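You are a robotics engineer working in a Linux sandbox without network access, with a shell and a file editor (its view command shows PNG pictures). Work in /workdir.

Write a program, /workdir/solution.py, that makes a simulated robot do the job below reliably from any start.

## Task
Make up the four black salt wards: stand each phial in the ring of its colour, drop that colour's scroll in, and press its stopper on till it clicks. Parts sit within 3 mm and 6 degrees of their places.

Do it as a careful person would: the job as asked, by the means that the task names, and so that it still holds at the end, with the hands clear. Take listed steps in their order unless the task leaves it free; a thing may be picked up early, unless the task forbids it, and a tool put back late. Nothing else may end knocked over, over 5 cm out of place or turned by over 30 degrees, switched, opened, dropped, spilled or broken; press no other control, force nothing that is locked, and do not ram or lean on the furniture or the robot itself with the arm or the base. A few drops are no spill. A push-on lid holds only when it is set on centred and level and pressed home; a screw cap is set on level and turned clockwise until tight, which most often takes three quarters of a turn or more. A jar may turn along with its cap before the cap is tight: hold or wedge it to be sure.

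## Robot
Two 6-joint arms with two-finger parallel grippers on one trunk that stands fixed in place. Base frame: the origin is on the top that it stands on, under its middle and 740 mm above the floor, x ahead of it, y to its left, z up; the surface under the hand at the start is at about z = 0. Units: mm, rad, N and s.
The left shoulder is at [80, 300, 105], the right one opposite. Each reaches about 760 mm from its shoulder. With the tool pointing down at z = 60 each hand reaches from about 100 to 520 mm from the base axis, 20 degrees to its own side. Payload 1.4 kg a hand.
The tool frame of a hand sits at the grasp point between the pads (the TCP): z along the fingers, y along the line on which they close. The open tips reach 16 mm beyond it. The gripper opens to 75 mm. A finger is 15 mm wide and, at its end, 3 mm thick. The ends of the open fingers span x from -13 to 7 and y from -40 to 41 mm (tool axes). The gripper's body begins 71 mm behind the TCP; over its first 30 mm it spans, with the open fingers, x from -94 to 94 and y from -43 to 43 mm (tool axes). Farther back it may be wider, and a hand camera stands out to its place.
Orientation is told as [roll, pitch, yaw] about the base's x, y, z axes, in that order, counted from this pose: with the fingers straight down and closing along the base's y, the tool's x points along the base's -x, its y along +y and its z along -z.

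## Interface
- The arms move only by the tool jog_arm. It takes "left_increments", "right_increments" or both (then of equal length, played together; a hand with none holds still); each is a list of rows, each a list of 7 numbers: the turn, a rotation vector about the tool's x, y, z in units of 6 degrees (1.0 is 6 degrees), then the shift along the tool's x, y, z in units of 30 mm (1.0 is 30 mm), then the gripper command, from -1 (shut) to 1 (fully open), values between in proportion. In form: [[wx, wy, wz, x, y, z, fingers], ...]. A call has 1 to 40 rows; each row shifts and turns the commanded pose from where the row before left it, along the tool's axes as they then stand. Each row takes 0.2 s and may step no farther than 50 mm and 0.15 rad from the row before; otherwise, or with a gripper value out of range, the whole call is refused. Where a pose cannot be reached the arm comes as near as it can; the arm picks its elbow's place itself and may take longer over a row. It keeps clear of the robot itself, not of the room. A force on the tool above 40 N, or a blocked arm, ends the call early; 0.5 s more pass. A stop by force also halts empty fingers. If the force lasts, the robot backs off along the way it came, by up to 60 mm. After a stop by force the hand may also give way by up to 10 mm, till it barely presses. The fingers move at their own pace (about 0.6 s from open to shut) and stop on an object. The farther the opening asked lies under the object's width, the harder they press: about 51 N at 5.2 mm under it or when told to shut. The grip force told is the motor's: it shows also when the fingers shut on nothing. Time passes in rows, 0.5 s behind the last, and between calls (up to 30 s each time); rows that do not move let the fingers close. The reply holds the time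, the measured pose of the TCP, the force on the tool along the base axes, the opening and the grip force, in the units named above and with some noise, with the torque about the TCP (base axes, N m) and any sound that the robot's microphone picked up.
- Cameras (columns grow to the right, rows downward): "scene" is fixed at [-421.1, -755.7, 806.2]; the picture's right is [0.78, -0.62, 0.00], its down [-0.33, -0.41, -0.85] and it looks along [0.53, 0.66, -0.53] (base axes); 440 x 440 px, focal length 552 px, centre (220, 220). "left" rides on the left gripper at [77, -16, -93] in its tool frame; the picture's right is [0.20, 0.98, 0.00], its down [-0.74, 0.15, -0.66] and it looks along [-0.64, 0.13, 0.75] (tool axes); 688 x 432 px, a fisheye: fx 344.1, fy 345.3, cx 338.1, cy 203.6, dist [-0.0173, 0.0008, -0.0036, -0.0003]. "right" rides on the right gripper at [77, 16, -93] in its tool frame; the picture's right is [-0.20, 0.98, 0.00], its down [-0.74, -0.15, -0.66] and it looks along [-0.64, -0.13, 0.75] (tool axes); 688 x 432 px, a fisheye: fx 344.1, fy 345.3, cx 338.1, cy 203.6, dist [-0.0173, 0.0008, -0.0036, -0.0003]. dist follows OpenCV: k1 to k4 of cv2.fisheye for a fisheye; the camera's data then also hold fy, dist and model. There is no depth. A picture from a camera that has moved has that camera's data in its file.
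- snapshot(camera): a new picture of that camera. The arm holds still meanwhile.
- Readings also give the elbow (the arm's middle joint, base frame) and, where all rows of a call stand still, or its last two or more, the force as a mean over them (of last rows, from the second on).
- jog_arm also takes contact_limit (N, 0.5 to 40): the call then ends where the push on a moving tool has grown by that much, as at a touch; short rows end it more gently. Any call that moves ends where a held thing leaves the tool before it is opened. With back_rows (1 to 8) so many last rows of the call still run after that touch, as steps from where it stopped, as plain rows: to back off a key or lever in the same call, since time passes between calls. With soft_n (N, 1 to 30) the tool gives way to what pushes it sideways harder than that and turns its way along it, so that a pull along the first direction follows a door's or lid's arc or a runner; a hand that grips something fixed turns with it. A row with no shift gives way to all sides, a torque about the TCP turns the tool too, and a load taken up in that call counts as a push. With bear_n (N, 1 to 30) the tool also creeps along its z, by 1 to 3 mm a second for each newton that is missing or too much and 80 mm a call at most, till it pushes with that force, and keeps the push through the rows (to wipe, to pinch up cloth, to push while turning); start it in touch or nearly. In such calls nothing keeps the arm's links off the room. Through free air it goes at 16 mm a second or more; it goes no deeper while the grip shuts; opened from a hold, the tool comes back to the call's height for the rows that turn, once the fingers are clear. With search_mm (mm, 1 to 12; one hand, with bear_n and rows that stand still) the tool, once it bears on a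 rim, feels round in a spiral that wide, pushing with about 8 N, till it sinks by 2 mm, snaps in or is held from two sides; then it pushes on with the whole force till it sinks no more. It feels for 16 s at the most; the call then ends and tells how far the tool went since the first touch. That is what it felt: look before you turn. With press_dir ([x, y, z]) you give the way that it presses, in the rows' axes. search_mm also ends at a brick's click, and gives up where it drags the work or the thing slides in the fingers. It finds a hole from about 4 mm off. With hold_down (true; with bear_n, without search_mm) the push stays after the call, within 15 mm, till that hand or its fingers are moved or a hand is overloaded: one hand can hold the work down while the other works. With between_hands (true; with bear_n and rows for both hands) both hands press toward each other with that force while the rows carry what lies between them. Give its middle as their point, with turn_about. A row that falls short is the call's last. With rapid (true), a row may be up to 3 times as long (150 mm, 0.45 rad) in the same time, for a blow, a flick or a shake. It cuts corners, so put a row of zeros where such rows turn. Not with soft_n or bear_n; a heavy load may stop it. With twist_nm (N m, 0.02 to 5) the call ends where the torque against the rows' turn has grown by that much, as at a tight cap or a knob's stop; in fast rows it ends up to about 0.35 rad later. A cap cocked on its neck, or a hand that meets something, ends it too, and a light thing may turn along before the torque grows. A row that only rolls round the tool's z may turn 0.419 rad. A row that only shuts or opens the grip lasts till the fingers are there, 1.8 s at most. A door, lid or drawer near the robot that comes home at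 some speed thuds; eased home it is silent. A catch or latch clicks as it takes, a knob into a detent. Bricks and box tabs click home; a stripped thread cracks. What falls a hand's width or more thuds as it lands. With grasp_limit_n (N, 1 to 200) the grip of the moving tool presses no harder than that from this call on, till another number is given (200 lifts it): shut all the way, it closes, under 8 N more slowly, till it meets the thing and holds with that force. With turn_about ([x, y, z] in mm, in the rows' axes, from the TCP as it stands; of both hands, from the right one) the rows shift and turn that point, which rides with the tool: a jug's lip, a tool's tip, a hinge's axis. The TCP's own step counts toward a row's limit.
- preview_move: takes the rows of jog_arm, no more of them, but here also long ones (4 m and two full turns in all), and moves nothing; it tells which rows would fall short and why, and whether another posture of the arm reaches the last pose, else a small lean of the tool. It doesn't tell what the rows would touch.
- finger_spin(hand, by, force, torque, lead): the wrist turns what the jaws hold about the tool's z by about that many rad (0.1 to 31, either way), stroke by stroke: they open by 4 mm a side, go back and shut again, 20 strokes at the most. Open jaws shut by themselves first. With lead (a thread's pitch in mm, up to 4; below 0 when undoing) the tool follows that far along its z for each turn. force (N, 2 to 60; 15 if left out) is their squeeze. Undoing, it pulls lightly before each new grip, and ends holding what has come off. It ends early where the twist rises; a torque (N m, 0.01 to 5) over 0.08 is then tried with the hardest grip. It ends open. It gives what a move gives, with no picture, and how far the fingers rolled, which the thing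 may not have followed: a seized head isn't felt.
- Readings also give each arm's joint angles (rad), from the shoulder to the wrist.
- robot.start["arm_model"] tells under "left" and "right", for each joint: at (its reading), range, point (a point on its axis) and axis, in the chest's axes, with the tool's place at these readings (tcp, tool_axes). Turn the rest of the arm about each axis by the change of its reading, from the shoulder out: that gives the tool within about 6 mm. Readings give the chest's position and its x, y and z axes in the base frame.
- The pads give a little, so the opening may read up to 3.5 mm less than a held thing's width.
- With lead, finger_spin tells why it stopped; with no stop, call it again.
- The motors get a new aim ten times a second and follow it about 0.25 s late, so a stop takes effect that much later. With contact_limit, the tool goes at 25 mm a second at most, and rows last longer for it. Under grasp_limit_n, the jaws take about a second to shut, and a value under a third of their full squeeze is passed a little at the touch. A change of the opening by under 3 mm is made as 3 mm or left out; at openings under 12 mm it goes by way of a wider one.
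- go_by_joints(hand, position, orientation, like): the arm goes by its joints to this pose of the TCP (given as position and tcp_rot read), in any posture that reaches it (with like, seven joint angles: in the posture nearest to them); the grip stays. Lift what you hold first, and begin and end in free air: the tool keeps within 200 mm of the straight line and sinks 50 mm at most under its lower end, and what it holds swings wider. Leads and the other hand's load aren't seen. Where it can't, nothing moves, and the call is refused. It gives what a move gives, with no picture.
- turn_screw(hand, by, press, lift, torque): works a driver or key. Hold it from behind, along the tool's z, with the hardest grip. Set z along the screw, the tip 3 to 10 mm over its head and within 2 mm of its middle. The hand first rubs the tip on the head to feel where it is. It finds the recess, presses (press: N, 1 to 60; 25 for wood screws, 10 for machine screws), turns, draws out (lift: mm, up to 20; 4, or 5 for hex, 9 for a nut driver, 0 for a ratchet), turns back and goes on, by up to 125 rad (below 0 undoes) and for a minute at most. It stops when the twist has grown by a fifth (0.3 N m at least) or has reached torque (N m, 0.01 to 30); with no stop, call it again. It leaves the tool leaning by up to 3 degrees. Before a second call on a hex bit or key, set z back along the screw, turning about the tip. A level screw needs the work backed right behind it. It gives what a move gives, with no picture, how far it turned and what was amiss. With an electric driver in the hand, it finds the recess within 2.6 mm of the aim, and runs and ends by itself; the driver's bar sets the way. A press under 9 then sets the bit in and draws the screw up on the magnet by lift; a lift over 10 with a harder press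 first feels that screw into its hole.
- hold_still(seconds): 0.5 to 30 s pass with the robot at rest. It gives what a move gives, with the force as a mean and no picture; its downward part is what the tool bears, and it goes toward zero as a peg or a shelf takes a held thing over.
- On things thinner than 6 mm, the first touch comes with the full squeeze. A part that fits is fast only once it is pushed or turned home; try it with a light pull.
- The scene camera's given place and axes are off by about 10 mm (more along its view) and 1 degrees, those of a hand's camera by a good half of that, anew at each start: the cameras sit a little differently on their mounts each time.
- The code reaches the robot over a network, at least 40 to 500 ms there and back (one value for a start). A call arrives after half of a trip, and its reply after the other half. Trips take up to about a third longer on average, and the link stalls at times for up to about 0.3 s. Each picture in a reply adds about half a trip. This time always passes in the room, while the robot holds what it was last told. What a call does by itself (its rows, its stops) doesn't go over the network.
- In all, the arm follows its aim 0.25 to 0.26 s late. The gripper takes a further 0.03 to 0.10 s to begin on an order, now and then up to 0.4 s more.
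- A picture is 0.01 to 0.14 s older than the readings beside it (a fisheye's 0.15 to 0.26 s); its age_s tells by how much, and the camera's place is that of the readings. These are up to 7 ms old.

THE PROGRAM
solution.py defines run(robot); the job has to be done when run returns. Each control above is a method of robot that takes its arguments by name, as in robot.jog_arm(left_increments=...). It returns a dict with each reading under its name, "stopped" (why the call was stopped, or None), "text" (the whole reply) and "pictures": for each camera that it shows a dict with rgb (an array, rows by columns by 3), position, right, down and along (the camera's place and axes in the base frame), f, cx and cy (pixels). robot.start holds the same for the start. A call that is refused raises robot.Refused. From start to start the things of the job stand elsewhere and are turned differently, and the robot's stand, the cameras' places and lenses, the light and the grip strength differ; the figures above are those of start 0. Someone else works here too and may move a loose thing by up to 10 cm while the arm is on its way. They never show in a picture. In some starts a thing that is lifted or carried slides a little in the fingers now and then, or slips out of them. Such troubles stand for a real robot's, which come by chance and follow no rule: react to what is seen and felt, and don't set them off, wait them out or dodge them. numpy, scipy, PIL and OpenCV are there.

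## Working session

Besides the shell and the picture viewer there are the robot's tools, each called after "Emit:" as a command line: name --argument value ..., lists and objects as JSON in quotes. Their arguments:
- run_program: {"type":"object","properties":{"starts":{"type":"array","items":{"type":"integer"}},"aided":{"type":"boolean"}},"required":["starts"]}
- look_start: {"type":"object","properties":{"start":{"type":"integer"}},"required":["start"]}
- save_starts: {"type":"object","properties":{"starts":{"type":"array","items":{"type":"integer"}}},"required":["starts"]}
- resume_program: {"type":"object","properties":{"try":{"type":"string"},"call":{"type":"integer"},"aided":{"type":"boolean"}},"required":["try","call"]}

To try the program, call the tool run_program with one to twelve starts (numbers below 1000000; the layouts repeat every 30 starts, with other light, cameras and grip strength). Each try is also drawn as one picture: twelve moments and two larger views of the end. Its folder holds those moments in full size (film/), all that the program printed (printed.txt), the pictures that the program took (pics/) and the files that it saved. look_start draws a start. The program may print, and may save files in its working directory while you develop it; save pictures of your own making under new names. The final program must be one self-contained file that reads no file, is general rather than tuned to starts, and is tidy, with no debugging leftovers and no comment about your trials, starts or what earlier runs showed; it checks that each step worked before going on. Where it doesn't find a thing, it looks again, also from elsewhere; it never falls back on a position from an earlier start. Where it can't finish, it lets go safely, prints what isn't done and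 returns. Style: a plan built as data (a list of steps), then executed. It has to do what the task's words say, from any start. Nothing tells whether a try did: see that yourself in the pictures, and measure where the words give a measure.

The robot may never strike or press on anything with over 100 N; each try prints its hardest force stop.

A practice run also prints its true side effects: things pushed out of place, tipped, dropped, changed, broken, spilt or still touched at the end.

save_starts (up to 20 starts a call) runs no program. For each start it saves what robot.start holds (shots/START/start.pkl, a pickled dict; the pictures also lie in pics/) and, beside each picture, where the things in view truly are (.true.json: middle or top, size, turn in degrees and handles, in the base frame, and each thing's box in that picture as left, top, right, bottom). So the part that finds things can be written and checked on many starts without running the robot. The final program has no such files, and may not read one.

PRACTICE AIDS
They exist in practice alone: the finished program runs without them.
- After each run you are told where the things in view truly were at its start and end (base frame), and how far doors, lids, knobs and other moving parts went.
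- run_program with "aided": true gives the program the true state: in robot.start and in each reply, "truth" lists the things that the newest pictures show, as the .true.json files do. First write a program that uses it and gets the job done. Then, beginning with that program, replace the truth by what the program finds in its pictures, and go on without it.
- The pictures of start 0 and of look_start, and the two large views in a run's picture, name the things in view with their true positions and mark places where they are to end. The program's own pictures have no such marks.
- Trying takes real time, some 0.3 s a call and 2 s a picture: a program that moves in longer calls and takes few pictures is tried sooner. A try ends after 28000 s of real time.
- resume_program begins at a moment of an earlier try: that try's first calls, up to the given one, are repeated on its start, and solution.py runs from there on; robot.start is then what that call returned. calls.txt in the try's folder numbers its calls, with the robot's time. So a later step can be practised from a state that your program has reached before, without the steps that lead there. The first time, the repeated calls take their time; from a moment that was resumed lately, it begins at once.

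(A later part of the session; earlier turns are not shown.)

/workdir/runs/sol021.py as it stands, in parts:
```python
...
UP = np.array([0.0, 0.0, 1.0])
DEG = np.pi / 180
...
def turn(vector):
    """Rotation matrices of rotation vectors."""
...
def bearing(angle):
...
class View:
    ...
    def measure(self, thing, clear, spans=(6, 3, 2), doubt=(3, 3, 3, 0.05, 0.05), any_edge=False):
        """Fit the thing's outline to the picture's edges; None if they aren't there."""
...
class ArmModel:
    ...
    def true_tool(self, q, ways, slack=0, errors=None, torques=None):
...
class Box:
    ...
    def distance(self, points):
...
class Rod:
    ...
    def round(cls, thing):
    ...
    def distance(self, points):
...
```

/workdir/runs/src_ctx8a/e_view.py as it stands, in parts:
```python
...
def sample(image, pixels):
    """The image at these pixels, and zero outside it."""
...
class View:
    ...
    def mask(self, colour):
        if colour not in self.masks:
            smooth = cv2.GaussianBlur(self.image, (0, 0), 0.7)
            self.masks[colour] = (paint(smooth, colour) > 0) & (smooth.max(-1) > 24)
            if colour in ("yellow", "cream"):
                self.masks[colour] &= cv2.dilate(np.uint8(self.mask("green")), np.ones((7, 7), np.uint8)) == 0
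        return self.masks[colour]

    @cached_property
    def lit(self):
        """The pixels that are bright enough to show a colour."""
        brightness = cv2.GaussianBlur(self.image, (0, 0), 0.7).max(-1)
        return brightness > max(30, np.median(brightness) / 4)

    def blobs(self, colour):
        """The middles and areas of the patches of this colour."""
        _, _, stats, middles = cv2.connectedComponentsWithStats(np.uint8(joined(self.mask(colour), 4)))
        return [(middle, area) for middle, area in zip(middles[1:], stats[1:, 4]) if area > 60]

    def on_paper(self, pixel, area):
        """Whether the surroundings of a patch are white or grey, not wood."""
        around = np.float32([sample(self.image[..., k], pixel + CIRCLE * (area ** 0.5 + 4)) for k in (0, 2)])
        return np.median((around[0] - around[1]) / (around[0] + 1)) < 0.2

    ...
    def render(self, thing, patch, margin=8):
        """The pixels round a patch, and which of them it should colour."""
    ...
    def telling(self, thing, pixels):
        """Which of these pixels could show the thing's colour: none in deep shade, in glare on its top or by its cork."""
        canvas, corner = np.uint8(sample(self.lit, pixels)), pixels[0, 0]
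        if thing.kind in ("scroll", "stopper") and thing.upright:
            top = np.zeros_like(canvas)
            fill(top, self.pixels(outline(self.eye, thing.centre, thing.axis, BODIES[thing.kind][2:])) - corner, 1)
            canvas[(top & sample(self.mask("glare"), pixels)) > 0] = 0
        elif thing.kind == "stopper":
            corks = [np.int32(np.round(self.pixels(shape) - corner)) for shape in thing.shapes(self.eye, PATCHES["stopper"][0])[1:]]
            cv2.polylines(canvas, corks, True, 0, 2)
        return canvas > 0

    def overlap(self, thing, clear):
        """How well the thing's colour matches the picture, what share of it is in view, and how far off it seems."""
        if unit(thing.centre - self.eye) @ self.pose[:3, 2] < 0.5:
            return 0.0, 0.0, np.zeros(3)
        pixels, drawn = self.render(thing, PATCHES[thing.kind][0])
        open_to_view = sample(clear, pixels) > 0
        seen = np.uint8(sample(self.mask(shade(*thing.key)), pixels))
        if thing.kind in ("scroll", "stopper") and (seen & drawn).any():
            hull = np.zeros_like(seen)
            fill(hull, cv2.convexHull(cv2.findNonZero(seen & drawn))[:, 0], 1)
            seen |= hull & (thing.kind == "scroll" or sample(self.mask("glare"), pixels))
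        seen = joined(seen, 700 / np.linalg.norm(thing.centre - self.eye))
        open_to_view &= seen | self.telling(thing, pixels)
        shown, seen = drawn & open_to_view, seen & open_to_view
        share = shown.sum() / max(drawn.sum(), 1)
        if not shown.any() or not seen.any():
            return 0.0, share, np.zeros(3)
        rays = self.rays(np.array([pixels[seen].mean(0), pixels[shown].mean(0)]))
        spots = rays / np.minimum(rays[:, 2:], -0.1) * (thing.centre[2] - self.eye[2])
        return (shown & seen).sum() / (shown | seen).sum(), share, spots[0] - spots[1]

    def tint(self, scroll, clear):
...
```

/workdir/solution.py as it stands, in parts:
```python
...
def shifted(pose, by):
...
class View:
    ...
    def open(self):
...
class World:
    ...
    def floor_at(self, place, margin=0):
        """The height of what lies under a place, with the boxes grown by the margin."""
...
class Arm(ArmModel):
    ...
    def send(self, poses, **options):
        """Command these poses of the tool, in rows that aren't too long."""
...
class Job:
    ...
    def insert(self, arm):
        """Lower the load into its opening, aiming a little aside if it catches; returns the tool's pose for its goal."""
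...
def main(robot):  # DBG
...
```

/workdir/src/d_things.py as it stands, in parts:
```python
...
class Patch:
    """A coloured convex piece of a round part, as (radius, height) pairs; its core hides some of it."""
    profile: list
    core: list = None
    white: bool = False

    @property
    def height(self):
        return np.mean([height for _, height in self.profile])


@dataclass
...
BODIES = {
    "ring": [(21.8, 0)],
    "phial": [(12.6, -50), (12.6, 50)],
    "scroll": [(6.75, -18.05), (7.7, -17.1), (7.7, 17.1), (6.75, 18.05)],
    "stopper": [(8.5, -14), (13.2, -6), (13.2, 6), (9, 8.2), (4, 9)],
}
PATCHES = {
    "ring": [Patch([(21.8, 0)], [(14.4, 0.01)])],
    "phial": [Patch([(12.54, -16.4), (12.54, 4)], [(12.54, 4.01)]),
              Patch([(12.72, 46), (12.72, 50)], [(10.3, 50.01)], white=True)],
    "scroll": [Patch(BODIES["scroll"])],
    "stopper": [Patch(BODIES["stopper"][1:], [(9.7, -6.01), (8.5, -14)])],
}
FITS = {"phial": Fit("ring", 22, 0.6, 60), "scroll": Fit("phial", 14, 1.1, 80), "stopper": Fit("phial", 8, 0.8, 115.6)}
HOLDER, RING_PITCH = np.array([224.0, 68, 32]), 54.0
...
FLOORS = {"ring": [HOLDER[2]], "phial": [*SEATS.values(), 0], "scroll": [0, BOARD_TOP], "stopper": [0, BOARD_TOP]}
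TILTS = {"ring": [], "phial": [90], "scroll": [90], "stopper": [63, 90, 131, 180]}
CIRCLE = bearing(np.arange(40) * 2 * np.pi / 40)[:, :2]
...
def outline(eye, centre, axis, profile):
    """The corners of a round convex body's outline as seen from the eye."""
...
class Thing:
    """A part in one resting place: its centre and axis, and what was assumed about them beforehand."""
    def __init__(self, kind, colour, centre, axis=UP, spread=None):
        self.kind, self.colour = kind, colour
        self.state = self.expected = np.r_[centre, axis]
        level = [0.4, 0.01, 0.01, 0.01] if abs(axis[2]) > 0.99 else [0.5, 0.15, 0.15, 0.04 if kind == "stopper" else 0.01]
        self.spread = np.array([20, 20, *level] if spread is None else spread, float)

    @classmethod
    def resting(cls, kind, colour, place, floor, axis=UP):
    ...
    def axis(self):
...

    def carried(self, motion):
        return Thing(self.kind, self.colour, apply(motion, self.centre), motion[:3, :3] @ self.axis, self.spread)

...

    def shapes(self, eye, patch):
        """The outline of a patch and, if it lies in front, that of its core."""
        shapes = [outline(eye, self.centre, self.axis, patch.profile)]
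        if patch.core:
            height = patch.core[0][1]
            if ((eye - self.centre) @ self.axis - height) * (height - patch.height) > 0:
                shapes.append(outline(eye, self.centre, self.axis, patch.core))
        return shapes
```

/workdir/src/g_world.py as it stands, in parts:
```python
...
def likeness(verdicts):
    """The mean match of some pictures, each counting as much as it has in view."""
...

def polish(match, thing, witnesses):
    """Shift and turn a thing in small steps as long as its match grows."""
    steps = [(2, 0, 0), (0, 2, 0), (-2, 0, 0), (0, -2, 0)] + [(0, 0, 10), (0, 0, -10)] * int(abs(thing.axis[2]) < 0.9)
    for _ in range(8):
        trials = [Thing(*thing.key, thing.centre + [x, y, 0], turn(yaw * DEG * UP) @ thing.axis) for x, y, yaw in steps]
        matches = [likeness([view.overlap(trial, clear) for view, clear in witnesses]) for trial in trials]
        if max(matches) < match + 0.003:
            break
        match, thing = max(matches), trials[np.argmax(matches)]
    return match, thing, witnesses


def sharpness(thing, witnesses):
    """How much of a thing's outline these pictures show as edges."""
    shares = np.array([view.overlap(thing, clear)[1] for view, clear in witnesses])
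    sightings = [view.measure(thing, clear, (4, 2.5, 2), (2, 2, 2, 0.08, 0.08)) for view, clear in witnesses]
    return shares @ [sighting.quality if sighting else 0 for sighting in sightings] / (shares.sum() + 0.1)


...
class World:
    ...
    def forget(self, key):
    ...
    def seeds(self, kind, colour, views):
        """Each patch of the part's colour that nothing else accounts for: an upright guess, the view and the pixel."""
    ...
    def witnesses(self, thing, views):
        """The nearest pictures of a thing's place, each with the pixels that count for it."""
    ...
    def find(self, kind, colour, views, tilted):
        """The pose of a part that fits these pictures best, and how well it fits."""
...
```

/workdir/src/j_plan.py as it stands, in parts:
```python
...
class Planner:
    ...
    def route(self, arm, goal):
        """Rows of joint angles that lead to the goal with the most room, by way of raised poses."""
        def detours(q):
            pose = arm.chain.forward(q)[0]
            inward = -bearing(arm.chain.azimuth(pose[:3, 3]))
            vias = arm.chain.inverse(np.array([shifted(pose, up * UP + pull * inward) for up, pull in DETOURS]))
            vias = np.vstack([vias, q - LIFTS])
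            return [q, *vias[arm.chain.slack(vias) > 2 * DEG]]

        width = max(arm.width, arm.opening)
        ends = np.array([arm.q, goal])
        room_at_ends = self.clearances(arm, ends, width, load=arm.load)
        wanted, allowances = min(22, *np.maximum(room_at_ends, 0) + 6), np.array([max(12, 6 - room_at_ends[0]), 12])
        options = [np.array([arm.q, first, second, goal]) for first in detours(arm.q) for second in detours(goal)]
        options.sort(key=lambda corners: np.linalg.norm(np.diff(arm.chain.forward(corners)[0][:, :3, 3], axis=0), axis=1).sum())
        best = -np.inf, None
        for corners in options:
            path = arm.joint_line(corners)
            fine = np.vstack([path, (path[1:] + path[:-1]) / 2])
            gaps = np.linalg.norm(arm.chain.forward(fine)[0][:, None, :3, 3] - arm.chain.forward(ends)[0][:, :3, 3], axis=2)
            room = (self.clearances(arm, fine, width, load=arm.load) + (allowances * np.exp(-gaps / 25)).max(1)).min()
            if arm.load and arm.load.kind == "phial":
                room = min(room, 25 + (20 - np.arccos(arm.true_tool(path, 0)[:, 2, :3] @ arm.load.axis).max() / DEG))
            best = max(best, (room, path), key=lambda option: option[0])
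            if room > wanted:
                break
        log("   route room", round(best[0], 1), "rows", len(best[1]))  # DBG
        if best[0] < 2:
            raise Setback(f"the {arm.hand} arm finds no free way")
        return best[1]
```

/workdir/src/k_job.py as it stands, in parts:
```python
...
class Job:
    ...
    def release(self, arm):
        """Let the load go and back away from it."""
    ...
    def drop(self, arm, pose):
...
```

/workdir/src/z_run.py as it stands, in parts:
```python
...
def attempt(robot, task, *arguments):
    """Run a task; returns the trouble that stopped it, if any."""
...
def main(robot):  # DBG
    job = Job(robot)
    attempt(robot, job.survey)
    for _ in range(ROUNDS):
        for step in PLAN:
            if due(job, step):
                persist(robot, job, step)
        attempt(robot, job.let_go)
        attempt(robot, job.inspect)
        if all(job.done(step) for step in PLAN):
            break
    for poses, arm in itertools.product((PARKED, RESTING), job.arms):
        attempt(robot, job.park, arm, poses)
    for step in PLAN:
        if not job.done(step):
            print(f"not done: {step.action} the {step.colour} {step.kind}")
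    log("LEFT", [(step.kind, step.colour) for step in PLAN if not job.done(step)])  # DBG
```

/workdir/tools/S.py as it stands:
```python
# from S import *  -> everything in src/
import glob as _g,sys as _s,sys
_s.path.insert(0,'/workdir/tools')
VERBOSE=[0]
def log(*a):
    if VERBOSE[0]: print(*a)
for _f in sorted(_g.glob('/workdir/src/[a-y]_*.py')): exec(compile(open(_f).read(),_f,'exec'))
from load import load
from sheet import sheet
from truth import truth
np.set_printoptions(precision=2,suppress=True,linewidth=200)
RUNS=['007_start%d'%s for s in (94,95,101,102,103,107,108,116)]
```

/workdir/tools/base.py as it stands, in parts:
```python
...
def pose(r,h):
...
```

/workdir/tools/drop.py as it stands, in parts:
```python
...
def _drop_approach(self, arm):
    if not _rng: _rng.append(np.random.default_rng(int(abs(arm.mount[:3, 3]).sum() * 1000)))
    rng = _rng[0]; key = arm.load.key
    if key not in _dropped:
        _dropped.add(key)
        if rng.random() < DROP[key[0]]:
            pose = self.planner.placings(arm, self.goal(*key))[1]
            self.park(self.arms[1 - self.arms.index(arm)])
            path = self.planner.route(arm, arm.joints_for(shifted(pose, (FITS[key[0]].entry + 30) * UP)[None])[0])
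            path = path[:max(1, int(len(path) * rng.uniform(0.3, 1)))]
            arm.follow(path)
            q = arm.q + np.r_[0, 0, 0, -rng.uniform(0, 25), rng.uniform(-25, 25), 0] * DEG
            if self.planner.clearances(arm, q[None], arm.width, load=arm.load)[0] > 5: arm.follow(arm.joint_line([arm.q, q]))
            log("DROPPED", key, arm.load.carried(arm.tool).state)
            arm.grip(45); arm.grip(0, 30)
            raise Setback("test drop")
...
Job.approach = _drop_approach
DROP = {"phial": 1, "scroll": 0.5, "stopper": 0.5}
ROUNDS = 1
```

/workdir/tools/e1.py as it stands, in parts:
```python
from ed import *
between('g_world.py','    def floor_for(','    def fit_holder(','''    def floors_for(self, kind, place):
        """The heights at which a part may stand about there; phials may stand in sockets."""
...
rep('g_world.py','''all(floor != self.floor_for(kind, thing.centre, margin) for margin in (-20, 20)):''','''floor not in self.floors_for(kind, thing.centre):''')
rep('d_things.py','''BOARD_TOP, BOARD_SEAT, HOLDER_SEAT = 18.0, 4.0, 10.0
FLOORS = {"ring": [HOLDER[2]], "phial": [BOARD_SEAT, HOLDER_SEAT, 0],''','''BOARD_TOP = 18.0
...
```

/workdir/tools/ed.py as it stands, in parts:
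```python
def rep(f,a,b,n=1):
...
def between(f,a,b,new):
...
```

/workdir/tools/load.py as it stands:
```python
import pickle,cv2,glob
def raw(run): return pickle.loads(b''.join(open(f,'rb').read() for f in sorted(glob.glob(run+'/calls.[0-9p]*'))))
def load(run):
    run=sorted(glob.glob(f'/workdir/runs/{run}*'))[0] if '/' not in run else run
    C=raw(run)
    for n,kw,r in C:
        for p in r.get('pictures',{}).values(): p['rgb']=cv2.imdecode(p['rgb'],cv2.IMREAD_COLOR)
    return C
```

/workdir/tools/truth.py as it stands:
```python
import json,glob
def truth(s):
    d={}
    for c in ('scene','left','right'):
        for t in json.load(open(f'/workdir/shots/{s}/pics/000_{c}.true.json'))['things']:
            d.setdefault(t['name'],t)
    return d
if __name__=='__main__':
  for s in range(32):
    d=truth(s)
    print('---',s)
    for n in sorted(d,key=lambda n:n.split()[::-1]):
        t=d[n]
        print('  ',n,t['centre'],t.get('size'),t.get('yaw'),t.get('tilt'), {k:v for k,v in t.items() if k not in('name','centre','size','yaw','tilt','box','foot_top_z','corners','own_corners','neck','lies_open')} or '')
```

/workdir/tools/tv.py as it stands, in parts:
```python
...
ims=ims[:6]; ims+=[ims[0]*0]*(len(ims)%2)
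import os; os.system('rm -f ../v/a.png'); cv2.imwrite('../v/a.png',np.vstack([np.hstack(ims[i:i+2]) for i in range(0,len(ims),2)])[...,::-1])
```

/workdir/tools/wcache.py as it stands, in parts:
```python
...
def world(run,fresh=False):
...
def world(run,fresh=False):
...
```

```bash
cd /workdir && sed -n 45,240p runs/021_start38/log.txt | grep -v "   view\|locate" | cut -c1-200; cat tools/wcache.py tools/off.py
```

```text
   at grasp [ 1.2  0.8 -0.7]
   gripped 23.9 30.3 [0.6 0.8 0.9]
   load (0, 0, 0) 0.96 0.95 [-0.  -0.9 -0.1] 3.7
   route room 27.9 rows 14
DROPPED ('phial', 'red') [468.89 217.82 116.05   0.01   0.     1.  ]
  SETBACK test drop
stand red 62
   route room 82.1 rows 4
   votes red phial 0.0 0.46 0
   route room 99.2 rows 11
   found red phial 0.81 [466.07 272.07  12.6   -1.     0.     0.  ]
   hop red phial left lean -180 cost inf direct inf to [445.9  92.8  60.    0.    0.    1. ]
  SETBACK no grasp brings the red phial to its place
   route room 102.8 rows 13
   route room 120.0 rows 11
   route room 106.3 rows 19
stand red 72
   route room 109.4 rows 11
   votes red phial 0.0 0.58 0
   route room 103.1 rows 11
   found red phial 0.86 [465.46 271.1   12.6   -1.     0.     0.  ]
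   hop red phial left lean -180 cost inf direct inf to [445.3  92.5  60.1   0.    0.    1. ]
  SETBACK no grasp brings the red phial to its place
stand red 76
   route room 104.2 rows 11
   votes red phial 0.0 0.55 0
   route room 103.1 rows 11
   found red phial 0.86 [465.71 271.08  12.6   -1.     0.     0.  ]
   hop red phial left lean -180 cost inf direct inf to [445.4  92.6  60.1   0.    0.    1. ]
  SETBACK no grasp brings the red phial to its place
   route room 101.4 rows 14
   route room 120.3 rows 11
   route room 105.9 rows 19
stand green 86
   hop green phial left lean 20 cost 0.0 direct 0.0 to [420.1 197.8  60.4   0.    0.    1. ]
   route room 31.4 rows 17
   grasp shift [ 0.  -0.1  0. ] at [377.  440.6  85.6] [379.26 441.46  53.99  -0.     0.     1.  ]
   at grasp [0.  0.7 0.2]
   gripped 23.9 30.6 [0.  1.2 0.2]
   load (0, 0, 0) 0.94 0.91 [-0.4 -0.1 -0.1] 0.9
   route room 24.3 rows 12
DROPPED ('phial', 'green') [521.65 312.4  144.56  -0.4    0.2    0.9 ]
  SETBACK test drop
stand green 100
   route room 62.9 rows 11
   route room 66.5 rows 12
   found green phial 0.79 [706.54 544.66  12.6   -0.5    0.87   0.  ]
   hop green phial left lean -180 cost inf direct inf to [420.1 197.7  60.3   0.    0.    1. ]
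  SETBACK no grasp brings the green phial to its place
   route room 76.9 rows 12
   route room 120.9 rows 11
   route room 105.7 rows 19
stand green 110
   route room 45.0 rows 15
   route room 45.9 rows 14
   route room 96.6 rows 9
   route room 32.8 rows 11
   route room 22.7 rows 26
   route room 53.5 rows 9
   votes green phial 0.05 0.78 0
   route room 88.7 rows 9
   votes green phial 0.05 0.78 0
   votes green phial 0.02 0.51 0
   route room 94.1 rows 13
   votes green phial 0.06 0.79 0
   votes green phial 0.02 0.51 0
   route room 88.6 rows 9
   votes green phial 0.06 0.78 0
   votes green phial 0.02 0.51 0
   route room 111.2 rows 8
   votes green phial 0.06 0.78 0
   votes green phial 0.02 0.51 0
   route room 62.2 rows 9
   votes green phial 0.06 0.78 0
   votes green phial 0.02 0.51 0
   route room 41.8 rows 6
   route room 44.6 rows 11
   votes green phial 0.05 0.78 0
   votes green phial 0.02 0.52 0
   votes green phial 0.0 0.51 0
   route room 75.2 rows 8
   found green phial 0.54 [698.09 539.52  12.6   -0.98   0.17   0.  ]
   hop green phial left lean -45 cost 18.0 direct 18.0 to [420.  197.6  60.3   0.    0.    1. ]
   route room 33.9 rows 18
   found green phial 0.75 [706.93 541.76  12.6   -0.5    0.87   0.  ]
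   grasp shift [21.2 22.  -0.2] at [689.6 565.8  22.2] [707.66 541.81  12.45  -0.57   0.82   0.  ]
  SETBACK the green phial has shifted
stand green 139
   hop green phial left lean -180 cost inf direct inf to [420.1 197.6  60.4   0.    0.    1. ]
  SETBACK no grasp brings the green phial to its place
   route room 22.1 rows 22
   route room 120.1 rows 11
   route room 106.1 rows 19
stand blue 146
   hop blue phial left lean 20 cost 0.0 direct 0.0 to [457.3  39.4  60.3   0.    0.    1. ]
   route room 23.7 rows 13
   grasp shift [ 0.  0. -0.] at [315.7 347.4  85.6] [318.09 347.8   54.07  -0.     0.     1.  ]
   at grasp [ 0.5  0.2 -1. ]
   gripped 23.9 30.6 [0.9 0.9 0.9]
   load (0, 0, 0) 0.88 0.9 [-0.3 -0.1 -0.2] 1.0
   route room 32.1 rows 17
DROPPED ('phial', 'blue') [530.61 131.73 153.2   -0.28   0.15   0.95]
  SETBACK test drop
stand blue 160
   route room 69.7 rows 8
   votes blue phial 0.0 0.35 0
   route room 45.7 rows 14
   route room 46.7 rows 27
   votes blue phial 0.0 0.35 0
   votes blue phial 0.03 0.37 0
   route room 102.9 rows 15
   votes blue phial 0.0 0.35 0
   votes blue phial 0.03 0.37 0
   route room 96.6 rows 9
   found blue phial 0.66 [496.93 207.12  12.6   -0.5    0.87   0.  ]
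   hop blue phial left lean 70 cost 15.9 direct 15.9 to [457.5  39.5  60.3   0.    0.    1. ]
   route room 45.4 rows 10
   route room 43.0 rows 23
   found blue phial 0.84 [499.04 206.04  12.6   -0.34   0.94   0.  ]
   grasp shift [ 0.4 -0.  -0.3] at [488.7 231.4  18.9] [498.44 205.75  12.68  -0.35   0.91  -0.01]
   at grasp [ 2.3  1.1 -5.2]
   gripped 24.4 30.9 [ 2.2 -0.1 -3. ]
   load (0, 0, 0) 0.96 0.98 [ 1.1  0.4 -0.3] 2.0
   route room -45.1 rows 33
  SETBACK the left arm finds no free way
   route room -45.0 rows 41
  SETBACK the left arm finds no free way
   route room -45.0 rows 31
# world(run) -> (W,T) after take_stock, cached in v/w_RUN.pkl
from replay import *
import pickle,os
def world(run,fresh=False):
    f=f'/workdir/v/w_{run}.pkl'
    if fresh or not os.path.exists(f):
        W,T,C=replay(run,10**9 if run[:3]=='007' else 50); W.take_stock()
        for v in W.views: v.masks={}
        pickle.dump((W,T),open(f,'wb'))
    return pickle.load(open(f,'rb'))
if __name__=='__main__':
    import wcache
    for r in sys.argv[1:]: wcache.world(r,True); print(r)
_w=world
def world(run,fresh=False):
    W,T=_w(run,fresh)
    for v in W.views: v.__dict__.pop('lit',None)
    return W,T
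# offline(run) -> Job after the recorded survey, with the current source (cached)
from S import *
import glob,pickle,os,time
class Fake:
    Refused=KeyError
    def __init__(s,C): s.C=C; s.i=0; s.start=C[0][2]
    def __getattr__(s,name):
        if name.startswith('__') or name=='C': raise AttributeError
        def f(**kw):
            s.i+=1; assert s.C[s.i][0]==name; return s.C[s.i][2]
        return f
def offline(run,fresh=False):
    f=f'/workdir/v/job_{run}.pkl'
    if fresh or not os.path.exists(f):
        J=Job(Fake(load(glob.glob(f'/workdir/runs/{run}')[0]))); J.survey()
        for a in J.arms: a.robot=None
        for v in J.world.views: v.masks={}
        pickle.dump(J,open(f,'wb'))
    return pickle.load(open(f,'rb'))
```

```bash
cd /workdir/tools && cat ed.py; cat > rp.py <<'E'
# rp.py RUN CALL : replay a run's own solution.py on its recorded calls up to CALL, pickle the job -> v/rp_RUN_CALL.pkl ; job(RUN,CALL) loads it with current src classes
import sys,pickle,io,os,types
sys.path.insert(0,'/workdir/tools')
def job(run,call):
    import S
    class U(pickle.Unpickler):
        def find_class(s,m,n): return getattr(S,n) if m=='sol' else super().find_class(m,n)
    return U(open(f'/workdir/v/rp_{run}_{call}.pkl','rb')).load()
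if __name__=='__main__':
    from load import load
    run=sys.argv[1]; stops=sorted(map(int,sys.argv[2:])); C=load(run)
    M=types.ModuleType('sol'); sys.modules['sol']=M; exec(open(f'/workdir/runs/{run}/solution.py').read(),M.__dict__); M.log=lambda *a:None
    jobs=[]; init=M.Job.__init__
    def hook(s,r): init(s,r); jobs.append(s)
    M.Job.__init__=hook
    class Fake:
        class Refused(Exception): pass
        def __init__(s): s.i=0; s.start=C[0][2]; s.calls=[]
        def __reduce__(s): return (dict,())
        def __getattr__(s,name):
            if name.startswith('__'): raise AttributeError
            def f(**kw):
                if s.i==stops[0]:
                    for v in jobs[0].world.views: v.masks={}
                    pickle.dump(jobs[0],open(f'/workdir/v/rp_{run}_{stops.pop(0)}.pkl','wb'))
                    if not stops: os._exit(0)
                s.i+=1; assert C[s.i][0]==name,(s.i,name); return C[s.i][2]
            return f
    M.main(Fake())
E
grep -n "^stand\|SETBACK\|found" ../runs/021_start52/log.txt | sed -n 28,50p | cut -c1-150
```

```text
def rep(f,a,b,n=1):
    f='/workdir/src/'+f if '/' not in f else f
    s=open(f).read(); assert s.count(a)>=1,('not found',f,a[:60]); assert n==0 or s.count(a)==n,('count',s.count(a),a[:60]); open(f,'w').write(s.replace(a,b))
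def between(f,a,b,new):
    f='/workdir/src/'+f; s=open(f).read(); i=s.index(a); j=s.index(b,i+1) if b else len(s); open(f,'w').write(s[:i]+new+s[j:])
36:   found yellow phial 0.87 [254.9  455.06  54.     0.     0.     1.  ]
37:   found yellow scroll 0.82 [ 359.16 -103.24   36.05    0.      0.      1.  ]
38:   found green scroll 0.78 [400.14 -61.81  18.05   0.     0.     1.  ]
39:   found green phial 0.71 [387.33 452.36  54.     0.     0.     1.  ]
40:   found blue phial 0.78 [319.72 363.13  54.     0.     0.     1.  ]
41:stand red 49
52:  SETBACK test drop
53:stand red 63
176:   found red stopper 0.94 [ 473.85 -127.25   32.      0.      0.      1.  ]
177:   found red scroll 0.83 [192.42 -82.08  18.05   0.     0.     1.  ]
178:  SETBACK the red phial is nowhere to be seen
185:stand green 115
197:  SETBACK test drop
198:stand green 129
360:   found green stopper 0.86 [ 335.31 -282.59   14.      0.      0.      1.  ]
361:   found green scroll 0.73 [400.13 -62.06  18.05   0.     0.     1.  ]
362:  SETBACK the green phial is nowhere to be seen
369:stand blue 181
381:  SETBACK test drop
382:stand blue 195
389:   found blue phial 0.66 [520.16 187.31  12.6   -0.5    0.87   0.  ]
393:   found blue phial 0.74 [524.13 172.32  12.6    0.17  -0.98   0.  ]
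395:  SETBACK the blue phial has shifted
```

```bash
cd /workdir/tools && time python3 rp.py 021_start52 75 141 207 && cat > t60.py <<'E'
from S import *
import rp
for c in (75,141,207):
    J=rp.job('021_start52',c); print(c,len(J.world.views))
E
python3 t60.py; sed -n 382,404p ../runs/021_start52/log.txt | cut -c1-160
```

```text
75 31
141 58
207 85
stand blue 195
   route room 111.8 rows 8
   view 79 rri:2 gri:6 bri:1 yst:1 yri:1 ysc:1 rst:3 gsc:2 [-0.04 -0.01 -0.01 -0.01 -0.03  0.01]
  locate ('phial', 'blue') [431.47 111.52 137.56]
   route room 108.0 rows 11
   view 80 rri:2 bri:3 [-0.01  0.02  0.   -0.05  0.01 -0.02]
  locate ('phial', 'blue') [431.47 111.52 137.56]
   found blue phial 0.66 [520.16 187.31  12.6   -0.5    0.87   0.  ]
   hop blue phial left lean 70 cost 18.0 direct 18.0 to [370.4 166.1  60.2   0.    0.    1. ]
   route room 41.7 rows 17
   view 81 bri:4 bph:2 [-0.01  0.04  0.   -0.07  0.09  0.05]
   found blue phial 0.74 [524.13 172.32  12.6    0.17  -0.98   0.  ]
   grasp shift [ 10.9 -67.9   3.4] at [527.  144.6  26.7] [522.85 171.81  12.71   0.05  -0.99   0.01]
  SETBACK the blue phial has shifted
   route room 63.7 rows 26
   view 82 rri:3 gri:4 bri:4 yst:1 yri:3 ysc:2 rsc:1 gsc:3 bph:1 [-0.03  0.04  0.   -0.01 -0.03 -0.03]
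   route room 99.4 rows 11
   view 83 rri:2 gri:1 bri:2 yst:1 yri:2 ysc:8 rst:2 rsc:1 gsc:2 bph:7 [-0.06  0.03  0.01 -0.02 -0.01  0.06]
   route room 86.9 rows 19
   view 84 rri:3 gri:8 bri:2 yst:2 yri:3 ysc:1 rst:2 gsc:3 bph:3 [ 0.05 -0.04 -0.05  0.03  0.   -0.02]
stand blue 208
   hop blue phial left lean -180 cost inf direct inf to [370.3 165.9  60.3   0.    0.    1. ]
  SETBACK no grasp brings the blue phial to its place
real	1m51.606s
user	1m51.823s
sys	0m1.598s
```

```bash
cd /workdir/tools && python3 tv.py 021_start52 "green phial" 25 26 52 53 80 81; python3 tv.py 021_start52 "blue phial" 25 26 52 53 80 81
```

```text
25 64 [([386.0, 450.0, 54.0], -91.0, 0)]
26 66 [([386.0, 450.0, 54.0], -91.0, 0)]
52 130 [([505.0, 34.0, 31.0], -121.0, 66)]
53 133 [([505.0, 34.0, 31.0], -121.0, 66)]
80 198 [([505.0, 34.0, 31.0], -121.0, 66)]
81 200 [([505.0, 34.0, 31.0], -121.0, 66)]
25 64 [([319.0, 361.0, 54.0], -91.0, 0)]
26 66 [([319.0, 361.0, 54.0], -91.0, 0)]
52 130 [([319.0, 361.0, 54.0], -91.0, 0)]
53 133 [([319.0, 361.0, 54.0], -91.0, 0)]
80 198 [([521.0, 183.0, 13.0], 3.0, 90)]
81 200 [([521.0, 183.0, 13.0], 3.0, 90)]
```

View /workdir/v/a.png

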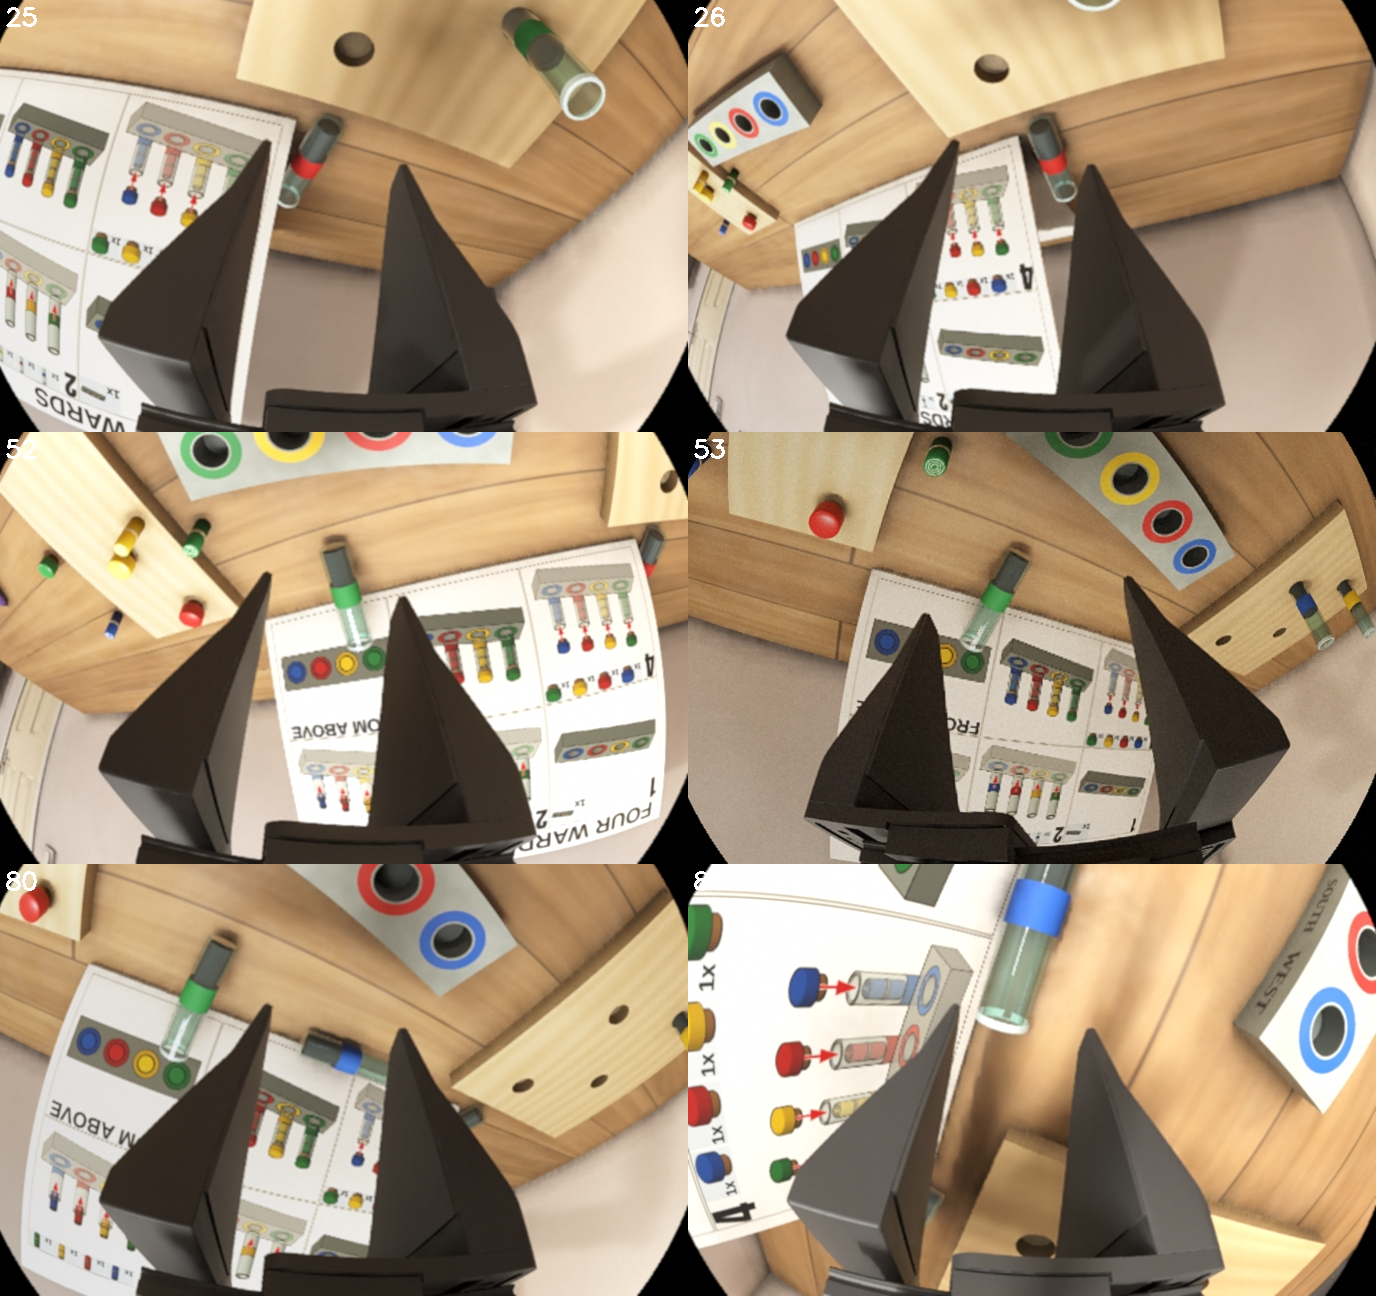

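```bash
cd /workdir/tools && cp -r ../src ../runs/src_ctx9a && cat > t60.py <<'E'
from S import *
import rp,time
VERBOSE[0]=0
for c,col,vs in ((75,'red',[(25,27),(25,29)]),(141,'green',[(52,54),(52,56)]),(207,'blue',[(79,81),(81,82),(79,85)])):
    J=rp.job('021_start52',c); W=J.world; W.forget(('phial',col))
    if c==75: print(W.leaflet.pose[:3,3], W.leaflet.distance(np.array([568,359,13.])))
    for a,b in vs:
        t0=time.time(); s,t=W.find('phial',col,W.views[a:b],True); print(col,a,b,len(list(W.seeds('phial',col,W.views[a:b]))),round(s,2),t and t.state,'%.1fs'%(time.time()-t0))
E
python3 t60.py; python3 - <<'E'
import sys; sys.path.insert(0,'/workdir/tools')
from truth import truth
print(truth(22)['ward set leaflet'])
E
```

```text
[607.01 133.17 125.66] 11.476759420256883
red 25 27 2 0.34 [556.29 360.66  12.6   -1.     0.     0.  ] 0.2s
red 25 29 2 0.34 [556.29 360.66  12.6   -1.     0.     0.  ] 0.2s
green 52 54 1 0.28 [500.12  37.41  50.     0.     0.     1.  ] 0.3s
green 52 56 1 0.28 [500.12  37.41  50.     0.     0.     1.  ] 0.3s
blue 79 81 2 0.65 [520.1  187.14  12.6   -0.5    0.87   0.  ] 0.1s
blue 81 82 0 0 None 0.0s
blue 79 85 5 0.75 [522.83 172.09  12.6    0.17  -0.98   0.  ] 0.6s
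{'name': 'ward set leaflet', 'centre': [630.0, 131.0, 133.0], 'size': [420.0, 193.0, 265.0], 'yaw': -89.0, 'tilt': 0, 'foot_top_z': [0.0, 265.0], 'box': [170, 52, 370, 237]}
```

```bash
cd /workdir/tools && python3 - <<'E'
from ed import *
rep('d_things.py','''FITS = {''','''SALT = Patch([(11, -48), (11, -19)])
FITS = {''')
rep('d_things.py','"phial": [90], "scroll"','"phial": [65, 90], "scroll"')
rep('d_things.py','''        level = [0.4, 0.01, 0.01, 0.01] if abs(axis[2]) > 0.99 else [0.5, 0.15, 0.15, 0.04 if kind == "stopper" else 0.01]
''','''        level = [0.4, 0.01, 0.01, 0.01] if abs(axis[2]) > 0.99 else [0.5, 0.15, 0.15, 0.04 if kind == "stopper" else 0.01]
        level = [5, 0.15, 0.15, 0.15] if self.leaning else level
''')
rep('d_things.py','''    def carried(self''','''    @property
    def leaning(self):
        return self.kind == "phial" and 0.1 < self.axis[2] < 0.95

    def carried(self''')
rep('e_view.py','''        return (shown & seen).sum() / (shown | seen).sum(), share, spots[0] - spots[1]
''','''        match = (shown & seen).sum() / (shown | seen).sum()
        if thing.kind == "phial" and not thing.upright:
            match *= min(0.5 + 0.6 * self.salted(thing, clear), 1)
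        return match, share, spots[0] - spots[1]

    def salted(self, phial, clear):
        """What share of a phial's lower end shows dark."""
        pixels, drawn = self.render(phial, SALT)
        brightness = sample(self.brightness, pixels[drawn & (sample(clear, pixels) > 0)])
        return ((brightness < 0.62 * self.exposure).sum() + 24) / (len(brightness) + 30)
''')
rep('e_view.py','''    @cached_property
    def lit(self):
        """The pixels that are bright enough to show a colour."""
        brightness = cv2.GaussianBlur(self.image, (0, 0), 0.7).max(-1)
        return brightness > max(30, np.median(brightness) / 4)
''','''    @cached_property
    def brightness(self):
        return cv2.GaussianBlur(self.image, (0, 0), 0.7).max(-1)

    @cached_property
    def exposure(self):
        return np.median(self.brightness)
''')
rep('e_view.py','np.uint8(sample(self.lit, pixels)), pixels[0, 0]','np.uint8(sample(self.brightness, pixels) > max(30, self.exposure / 4)), pixels[0, 0]')
between('g_world.py','def polish','def sharpness','''def polish(match, thing, witnesses):
    """Shift and turn a thing in small steps as long as its match grows."""
    for _ in range(8):
        turns = [UP] * int(abs(thing.axis[2]) < 0.9) + [np.cross(UP, thing.axis) / 2] * int(thing.leaning)
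        trials = [Thing(*thing.key, thing.centre + 2 * way, thing.axis) for way in bearing(np.arange(4) * 90 * DEG)]
        trials += [Thing.resting(*thing.key, thing.centre, thing.floor, turn(angle * DEG * about) @ thing.axis)
                   for about in turns for angle in (10, -10)]
        matches = [likeness([view.overlap(trial, clear) for view, clear in witnesses]) for trial in trials]
        if max(matches) < match + 0.003:
            break
        match, thing = max(matches), trials[np.argmax(matches)]
    return match, thing, witnesses


''')
E
grep -n "\.lit" ../src/*.py; python3 t60.py
```

```text
[607.01 133.17 125.66] 11.476759420256883
red 25 27 2 0.37 [579.21 360.55  12.6    1.     0.     0.  ] 0.6s
red 25 29 2 0.37 [579.21 360.55  12.6    1.     0.     0.  ] 0.6s
green 52 54 1 0.59 [513.3   35.74  32.55   0.91   0.     0.42] 0.6s
green 52 56 1 0.59 [513.3   35.74  32.55   0.91   0.     0.42] 0.6s
blue 79 81 2 0.58 [520.13 187.88  12.6   -0.17   0.98   0.  ] 0.3s
blue 81 82 0 0 None 0.0s
blue 79 85 5 0.72 [522.16 184.02  12.6    0.     1.     0.  ] 2.2s
```

```bash
cd /workdir/tools && cat > t61.py <<'E'
from S import *
import rp,time
J=rp.job('021_start52',75); W=J.world
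s,t=W.find('phial','red',W.views[25:31],True); print(s,t.state)
C=load('021_start52'); print([x for x in C[64][2]['truth'] if x['name']=='red phial'],[x for x in C[66][2]['truth'] if x['name']=='red phial'])
ims=[]
for v,clear in W.witnesses(t,W.views[25:31]):
    m=v.measure(t,clear,(4,2.5,2),(2,2,2,.08,.08)); print(W.views.index(v),v.overlap(t,clear),v.salted(t,clear),m and m.quality)
    im=v.image.copy(); im[clear==0]//=2
    c=v.pixels(t.centre).astype(int); im=cv2.resize(im,None,fx=4,fy=4)
    for p in PATCHES['phial']+[SALT]: cv2.polylines(im,[np.int32(v.pixels(t.shapes(v.eye,p)[0])*4+1.5)],True,(0,255,255),1)
    im=cv2.copyMakeBorder(im,240,240,240,240,0); ims.append(im[c[1]*4:c[1]*4+480,c[0]*4:c[0]*4+480])
import os; os.system('rm -f ../v/a.png'); cv2.imwrite('../v/a.png',np.hstack(ims)[...,::-1])
E
python3 t61.py
```

```text
0.3727352123918178 [579.21 360.55  12.6    1.     0.     0.  ]
[{'name': 'red phial', 'centre': [568.0, 359.0, 13.0], 'size': [25.0, 25.0, 100.0], 'yaw': -98.0, 'tilt': 90, 'foot_top_z': [-4.0, 29.0]}] [{'name': 'red phial', 'centre': [568.0, 359.0, 13.0], 'size': [25.0, 25.0, 100.0], 'yaw': -98.0, 'tilt': 90, 'foot_top_z': [-4.0, 29.0]}]
25 (np.float64(0.5435719256590797), np.float64(1.0), array([-0.63,  0.02,  0.  ])) 0.7859560067681896 None
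26 (np.float64(0.5546218487394958), np.float64(1.0), array([ 0.75, -0.21,  0.  ])) 0.8526970954356846 0.6352941176470588
```

View /workdir/v/a.png

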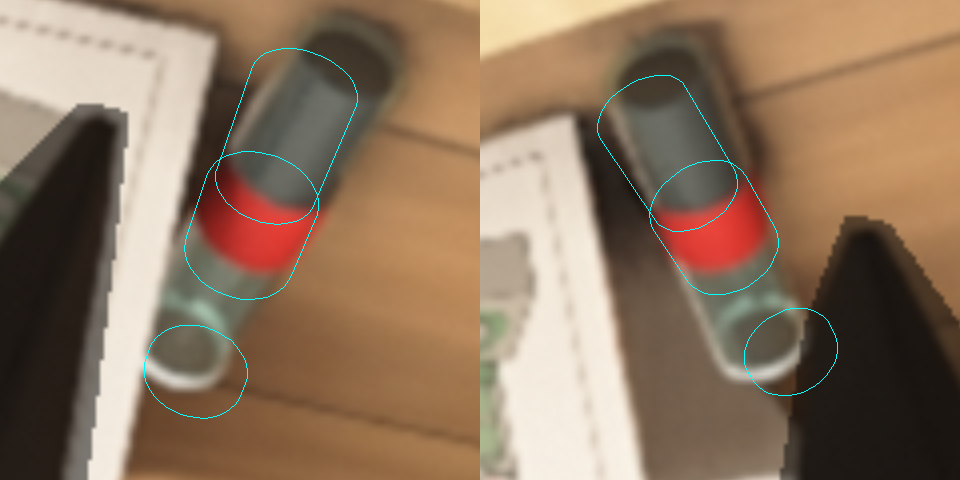

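```bash
cd /workdir/tools && python3 - <<'E'
from ed import *
rep('d_things.py','''as (radius, height) pairs; its core hides some of it."""
    profile: list
    core: list = None
''','''as (radius, height) pairs; a core at either end hides some of it."""
    profile: list
    cores: list = ()
''')
between('d_things.py','PATCHES = {','SALT =','''PATCHES = {
    "ring": [Patch([(21.8, 0)], [[(14.4, 0.01)]])],
    "phial": [Patch([(12.54, -16.4), (12.54, 4)], [[(12.54, 4.01)], [(12.54, -16.41)]]),
              Patch([(12.72, 46), (12.72, 50)], [[(10.3, 50.01)]], white=True)],
    "scroll": [Patch(BODIES["scroll"])],
    "stopper": [Patch(BODIES["stopper"][1:], [[(9.7, -6.01), (8.5, -14)]])],
}
''')
between('d_things.py','    def shapes(self',None,'''    def shapes(self, eye, patch):
        """The outline of a patch and that of a core in front of it."""
        height = (eye - self.centre) @ self.axis
        cores = [core for core in patch.cores if (height - core[0][1]) * (core[0][1] - patch.height) > 0]
        return [outline(eye, self.centre, self.axis, profile) for profile in (patch.profile, *cores)]
''')
rep('j_plan.py','''            if arm.load and arm.load.kind == "phial":
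                room = min(room, 25 + (20 - np.arccos(arm.true_tool(path, 0)[:, 2, :3] @ arm.load.axis).max() / DEG))
''','''            if arm.load and arm.load.kind == "phial":
                room = min(room, 25 + max(20, tipping(ends)) - tipping(path))
''')
rep('j_plan.py','''        width = max(arm.width, arm.opening)
''','''        def tipping(q):
            return np.arccos(min(*arm.true_tool(q, 0)[:, 2, :3] @ arm.load.axis, 1)) / DEG

        width = max(arm.width, arm.opening)
''')
rep('j_plan.py','with the most room, by way of raised poses."""','with the most room, by way of raised poses; a phial is tipped little."""')
E
grep -n "\.core\b" ../src/*.py; python3 t60.py
```

```text
[607.01 133.17 125.66] 11.476759420256883
red 25 27 2 0.75 [568.69 360.66  12.6    0.98  -0.17   0.  ] 0.8s
red 25 29 2 0.75 [568.69 360.66  12.6    0.98  -0.17   0.  ] 0.7s
green 52 54 1 0.69 [506.22  35.71  32.55   0.91   0.     0.42] 0.8s
green 52 56 1 0.69 [506.22  35.71  32.55   0.91   0.     0.42] 0.7s
blue 79 81 2 0.79 [522.1  185.14  12.6   -0.17   0.98   0.  ] 0.3s
blue 81 82 0 0 None 0.0s
blue 79 85 5 0.77 [520.3  184.97  12.6   -0.17   0.98   0.  ] 1.9s
```

```bash
cd /workdir/tools && python3 - <<'E'
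from ed import *
s=open('/workdir/src/k_job.py').read()
open('/workdir/src/k_job.py','w').write(s.rstrip('\n')+'''

    def abandon(self):
        """Lower what could not be set down on a free spot until it rests on something, and let it go."""
        for arm in (arm for arm in self.arms if arm.load):
            load = arm.load.carried(arm.tool)
            with contextlib.suppress(Setback):
                arm.send([shifted(arm.reading, (self.world.floor_at(load.centre) - load.floor) * UP)], contact_limit=6)
            self.release(arm)
''')
rep('z_run.py','''    for poses, arm in itertools''','''    attempt(robot, job.abandon)
    for poses, arm in itertools''')
rep('/workdir/tools/drop.py','rng.uniform(0, 25), rng.uniform(-25, 25)','rng.uniform(0, 12), rng.uniform(-12, 12)')
rep('/workdir/tools/drop.py','"phial": 1,','"phial": 0.5,')
rep('/workdir/tools/drop.py','ROUNDS = 1','ROUNDS = 2')
E
cd .. && python3 tools/build.py tools/rec.py tools/drop.py && cp solution.py runs/sol022.py
```

```text
2110 lines
```

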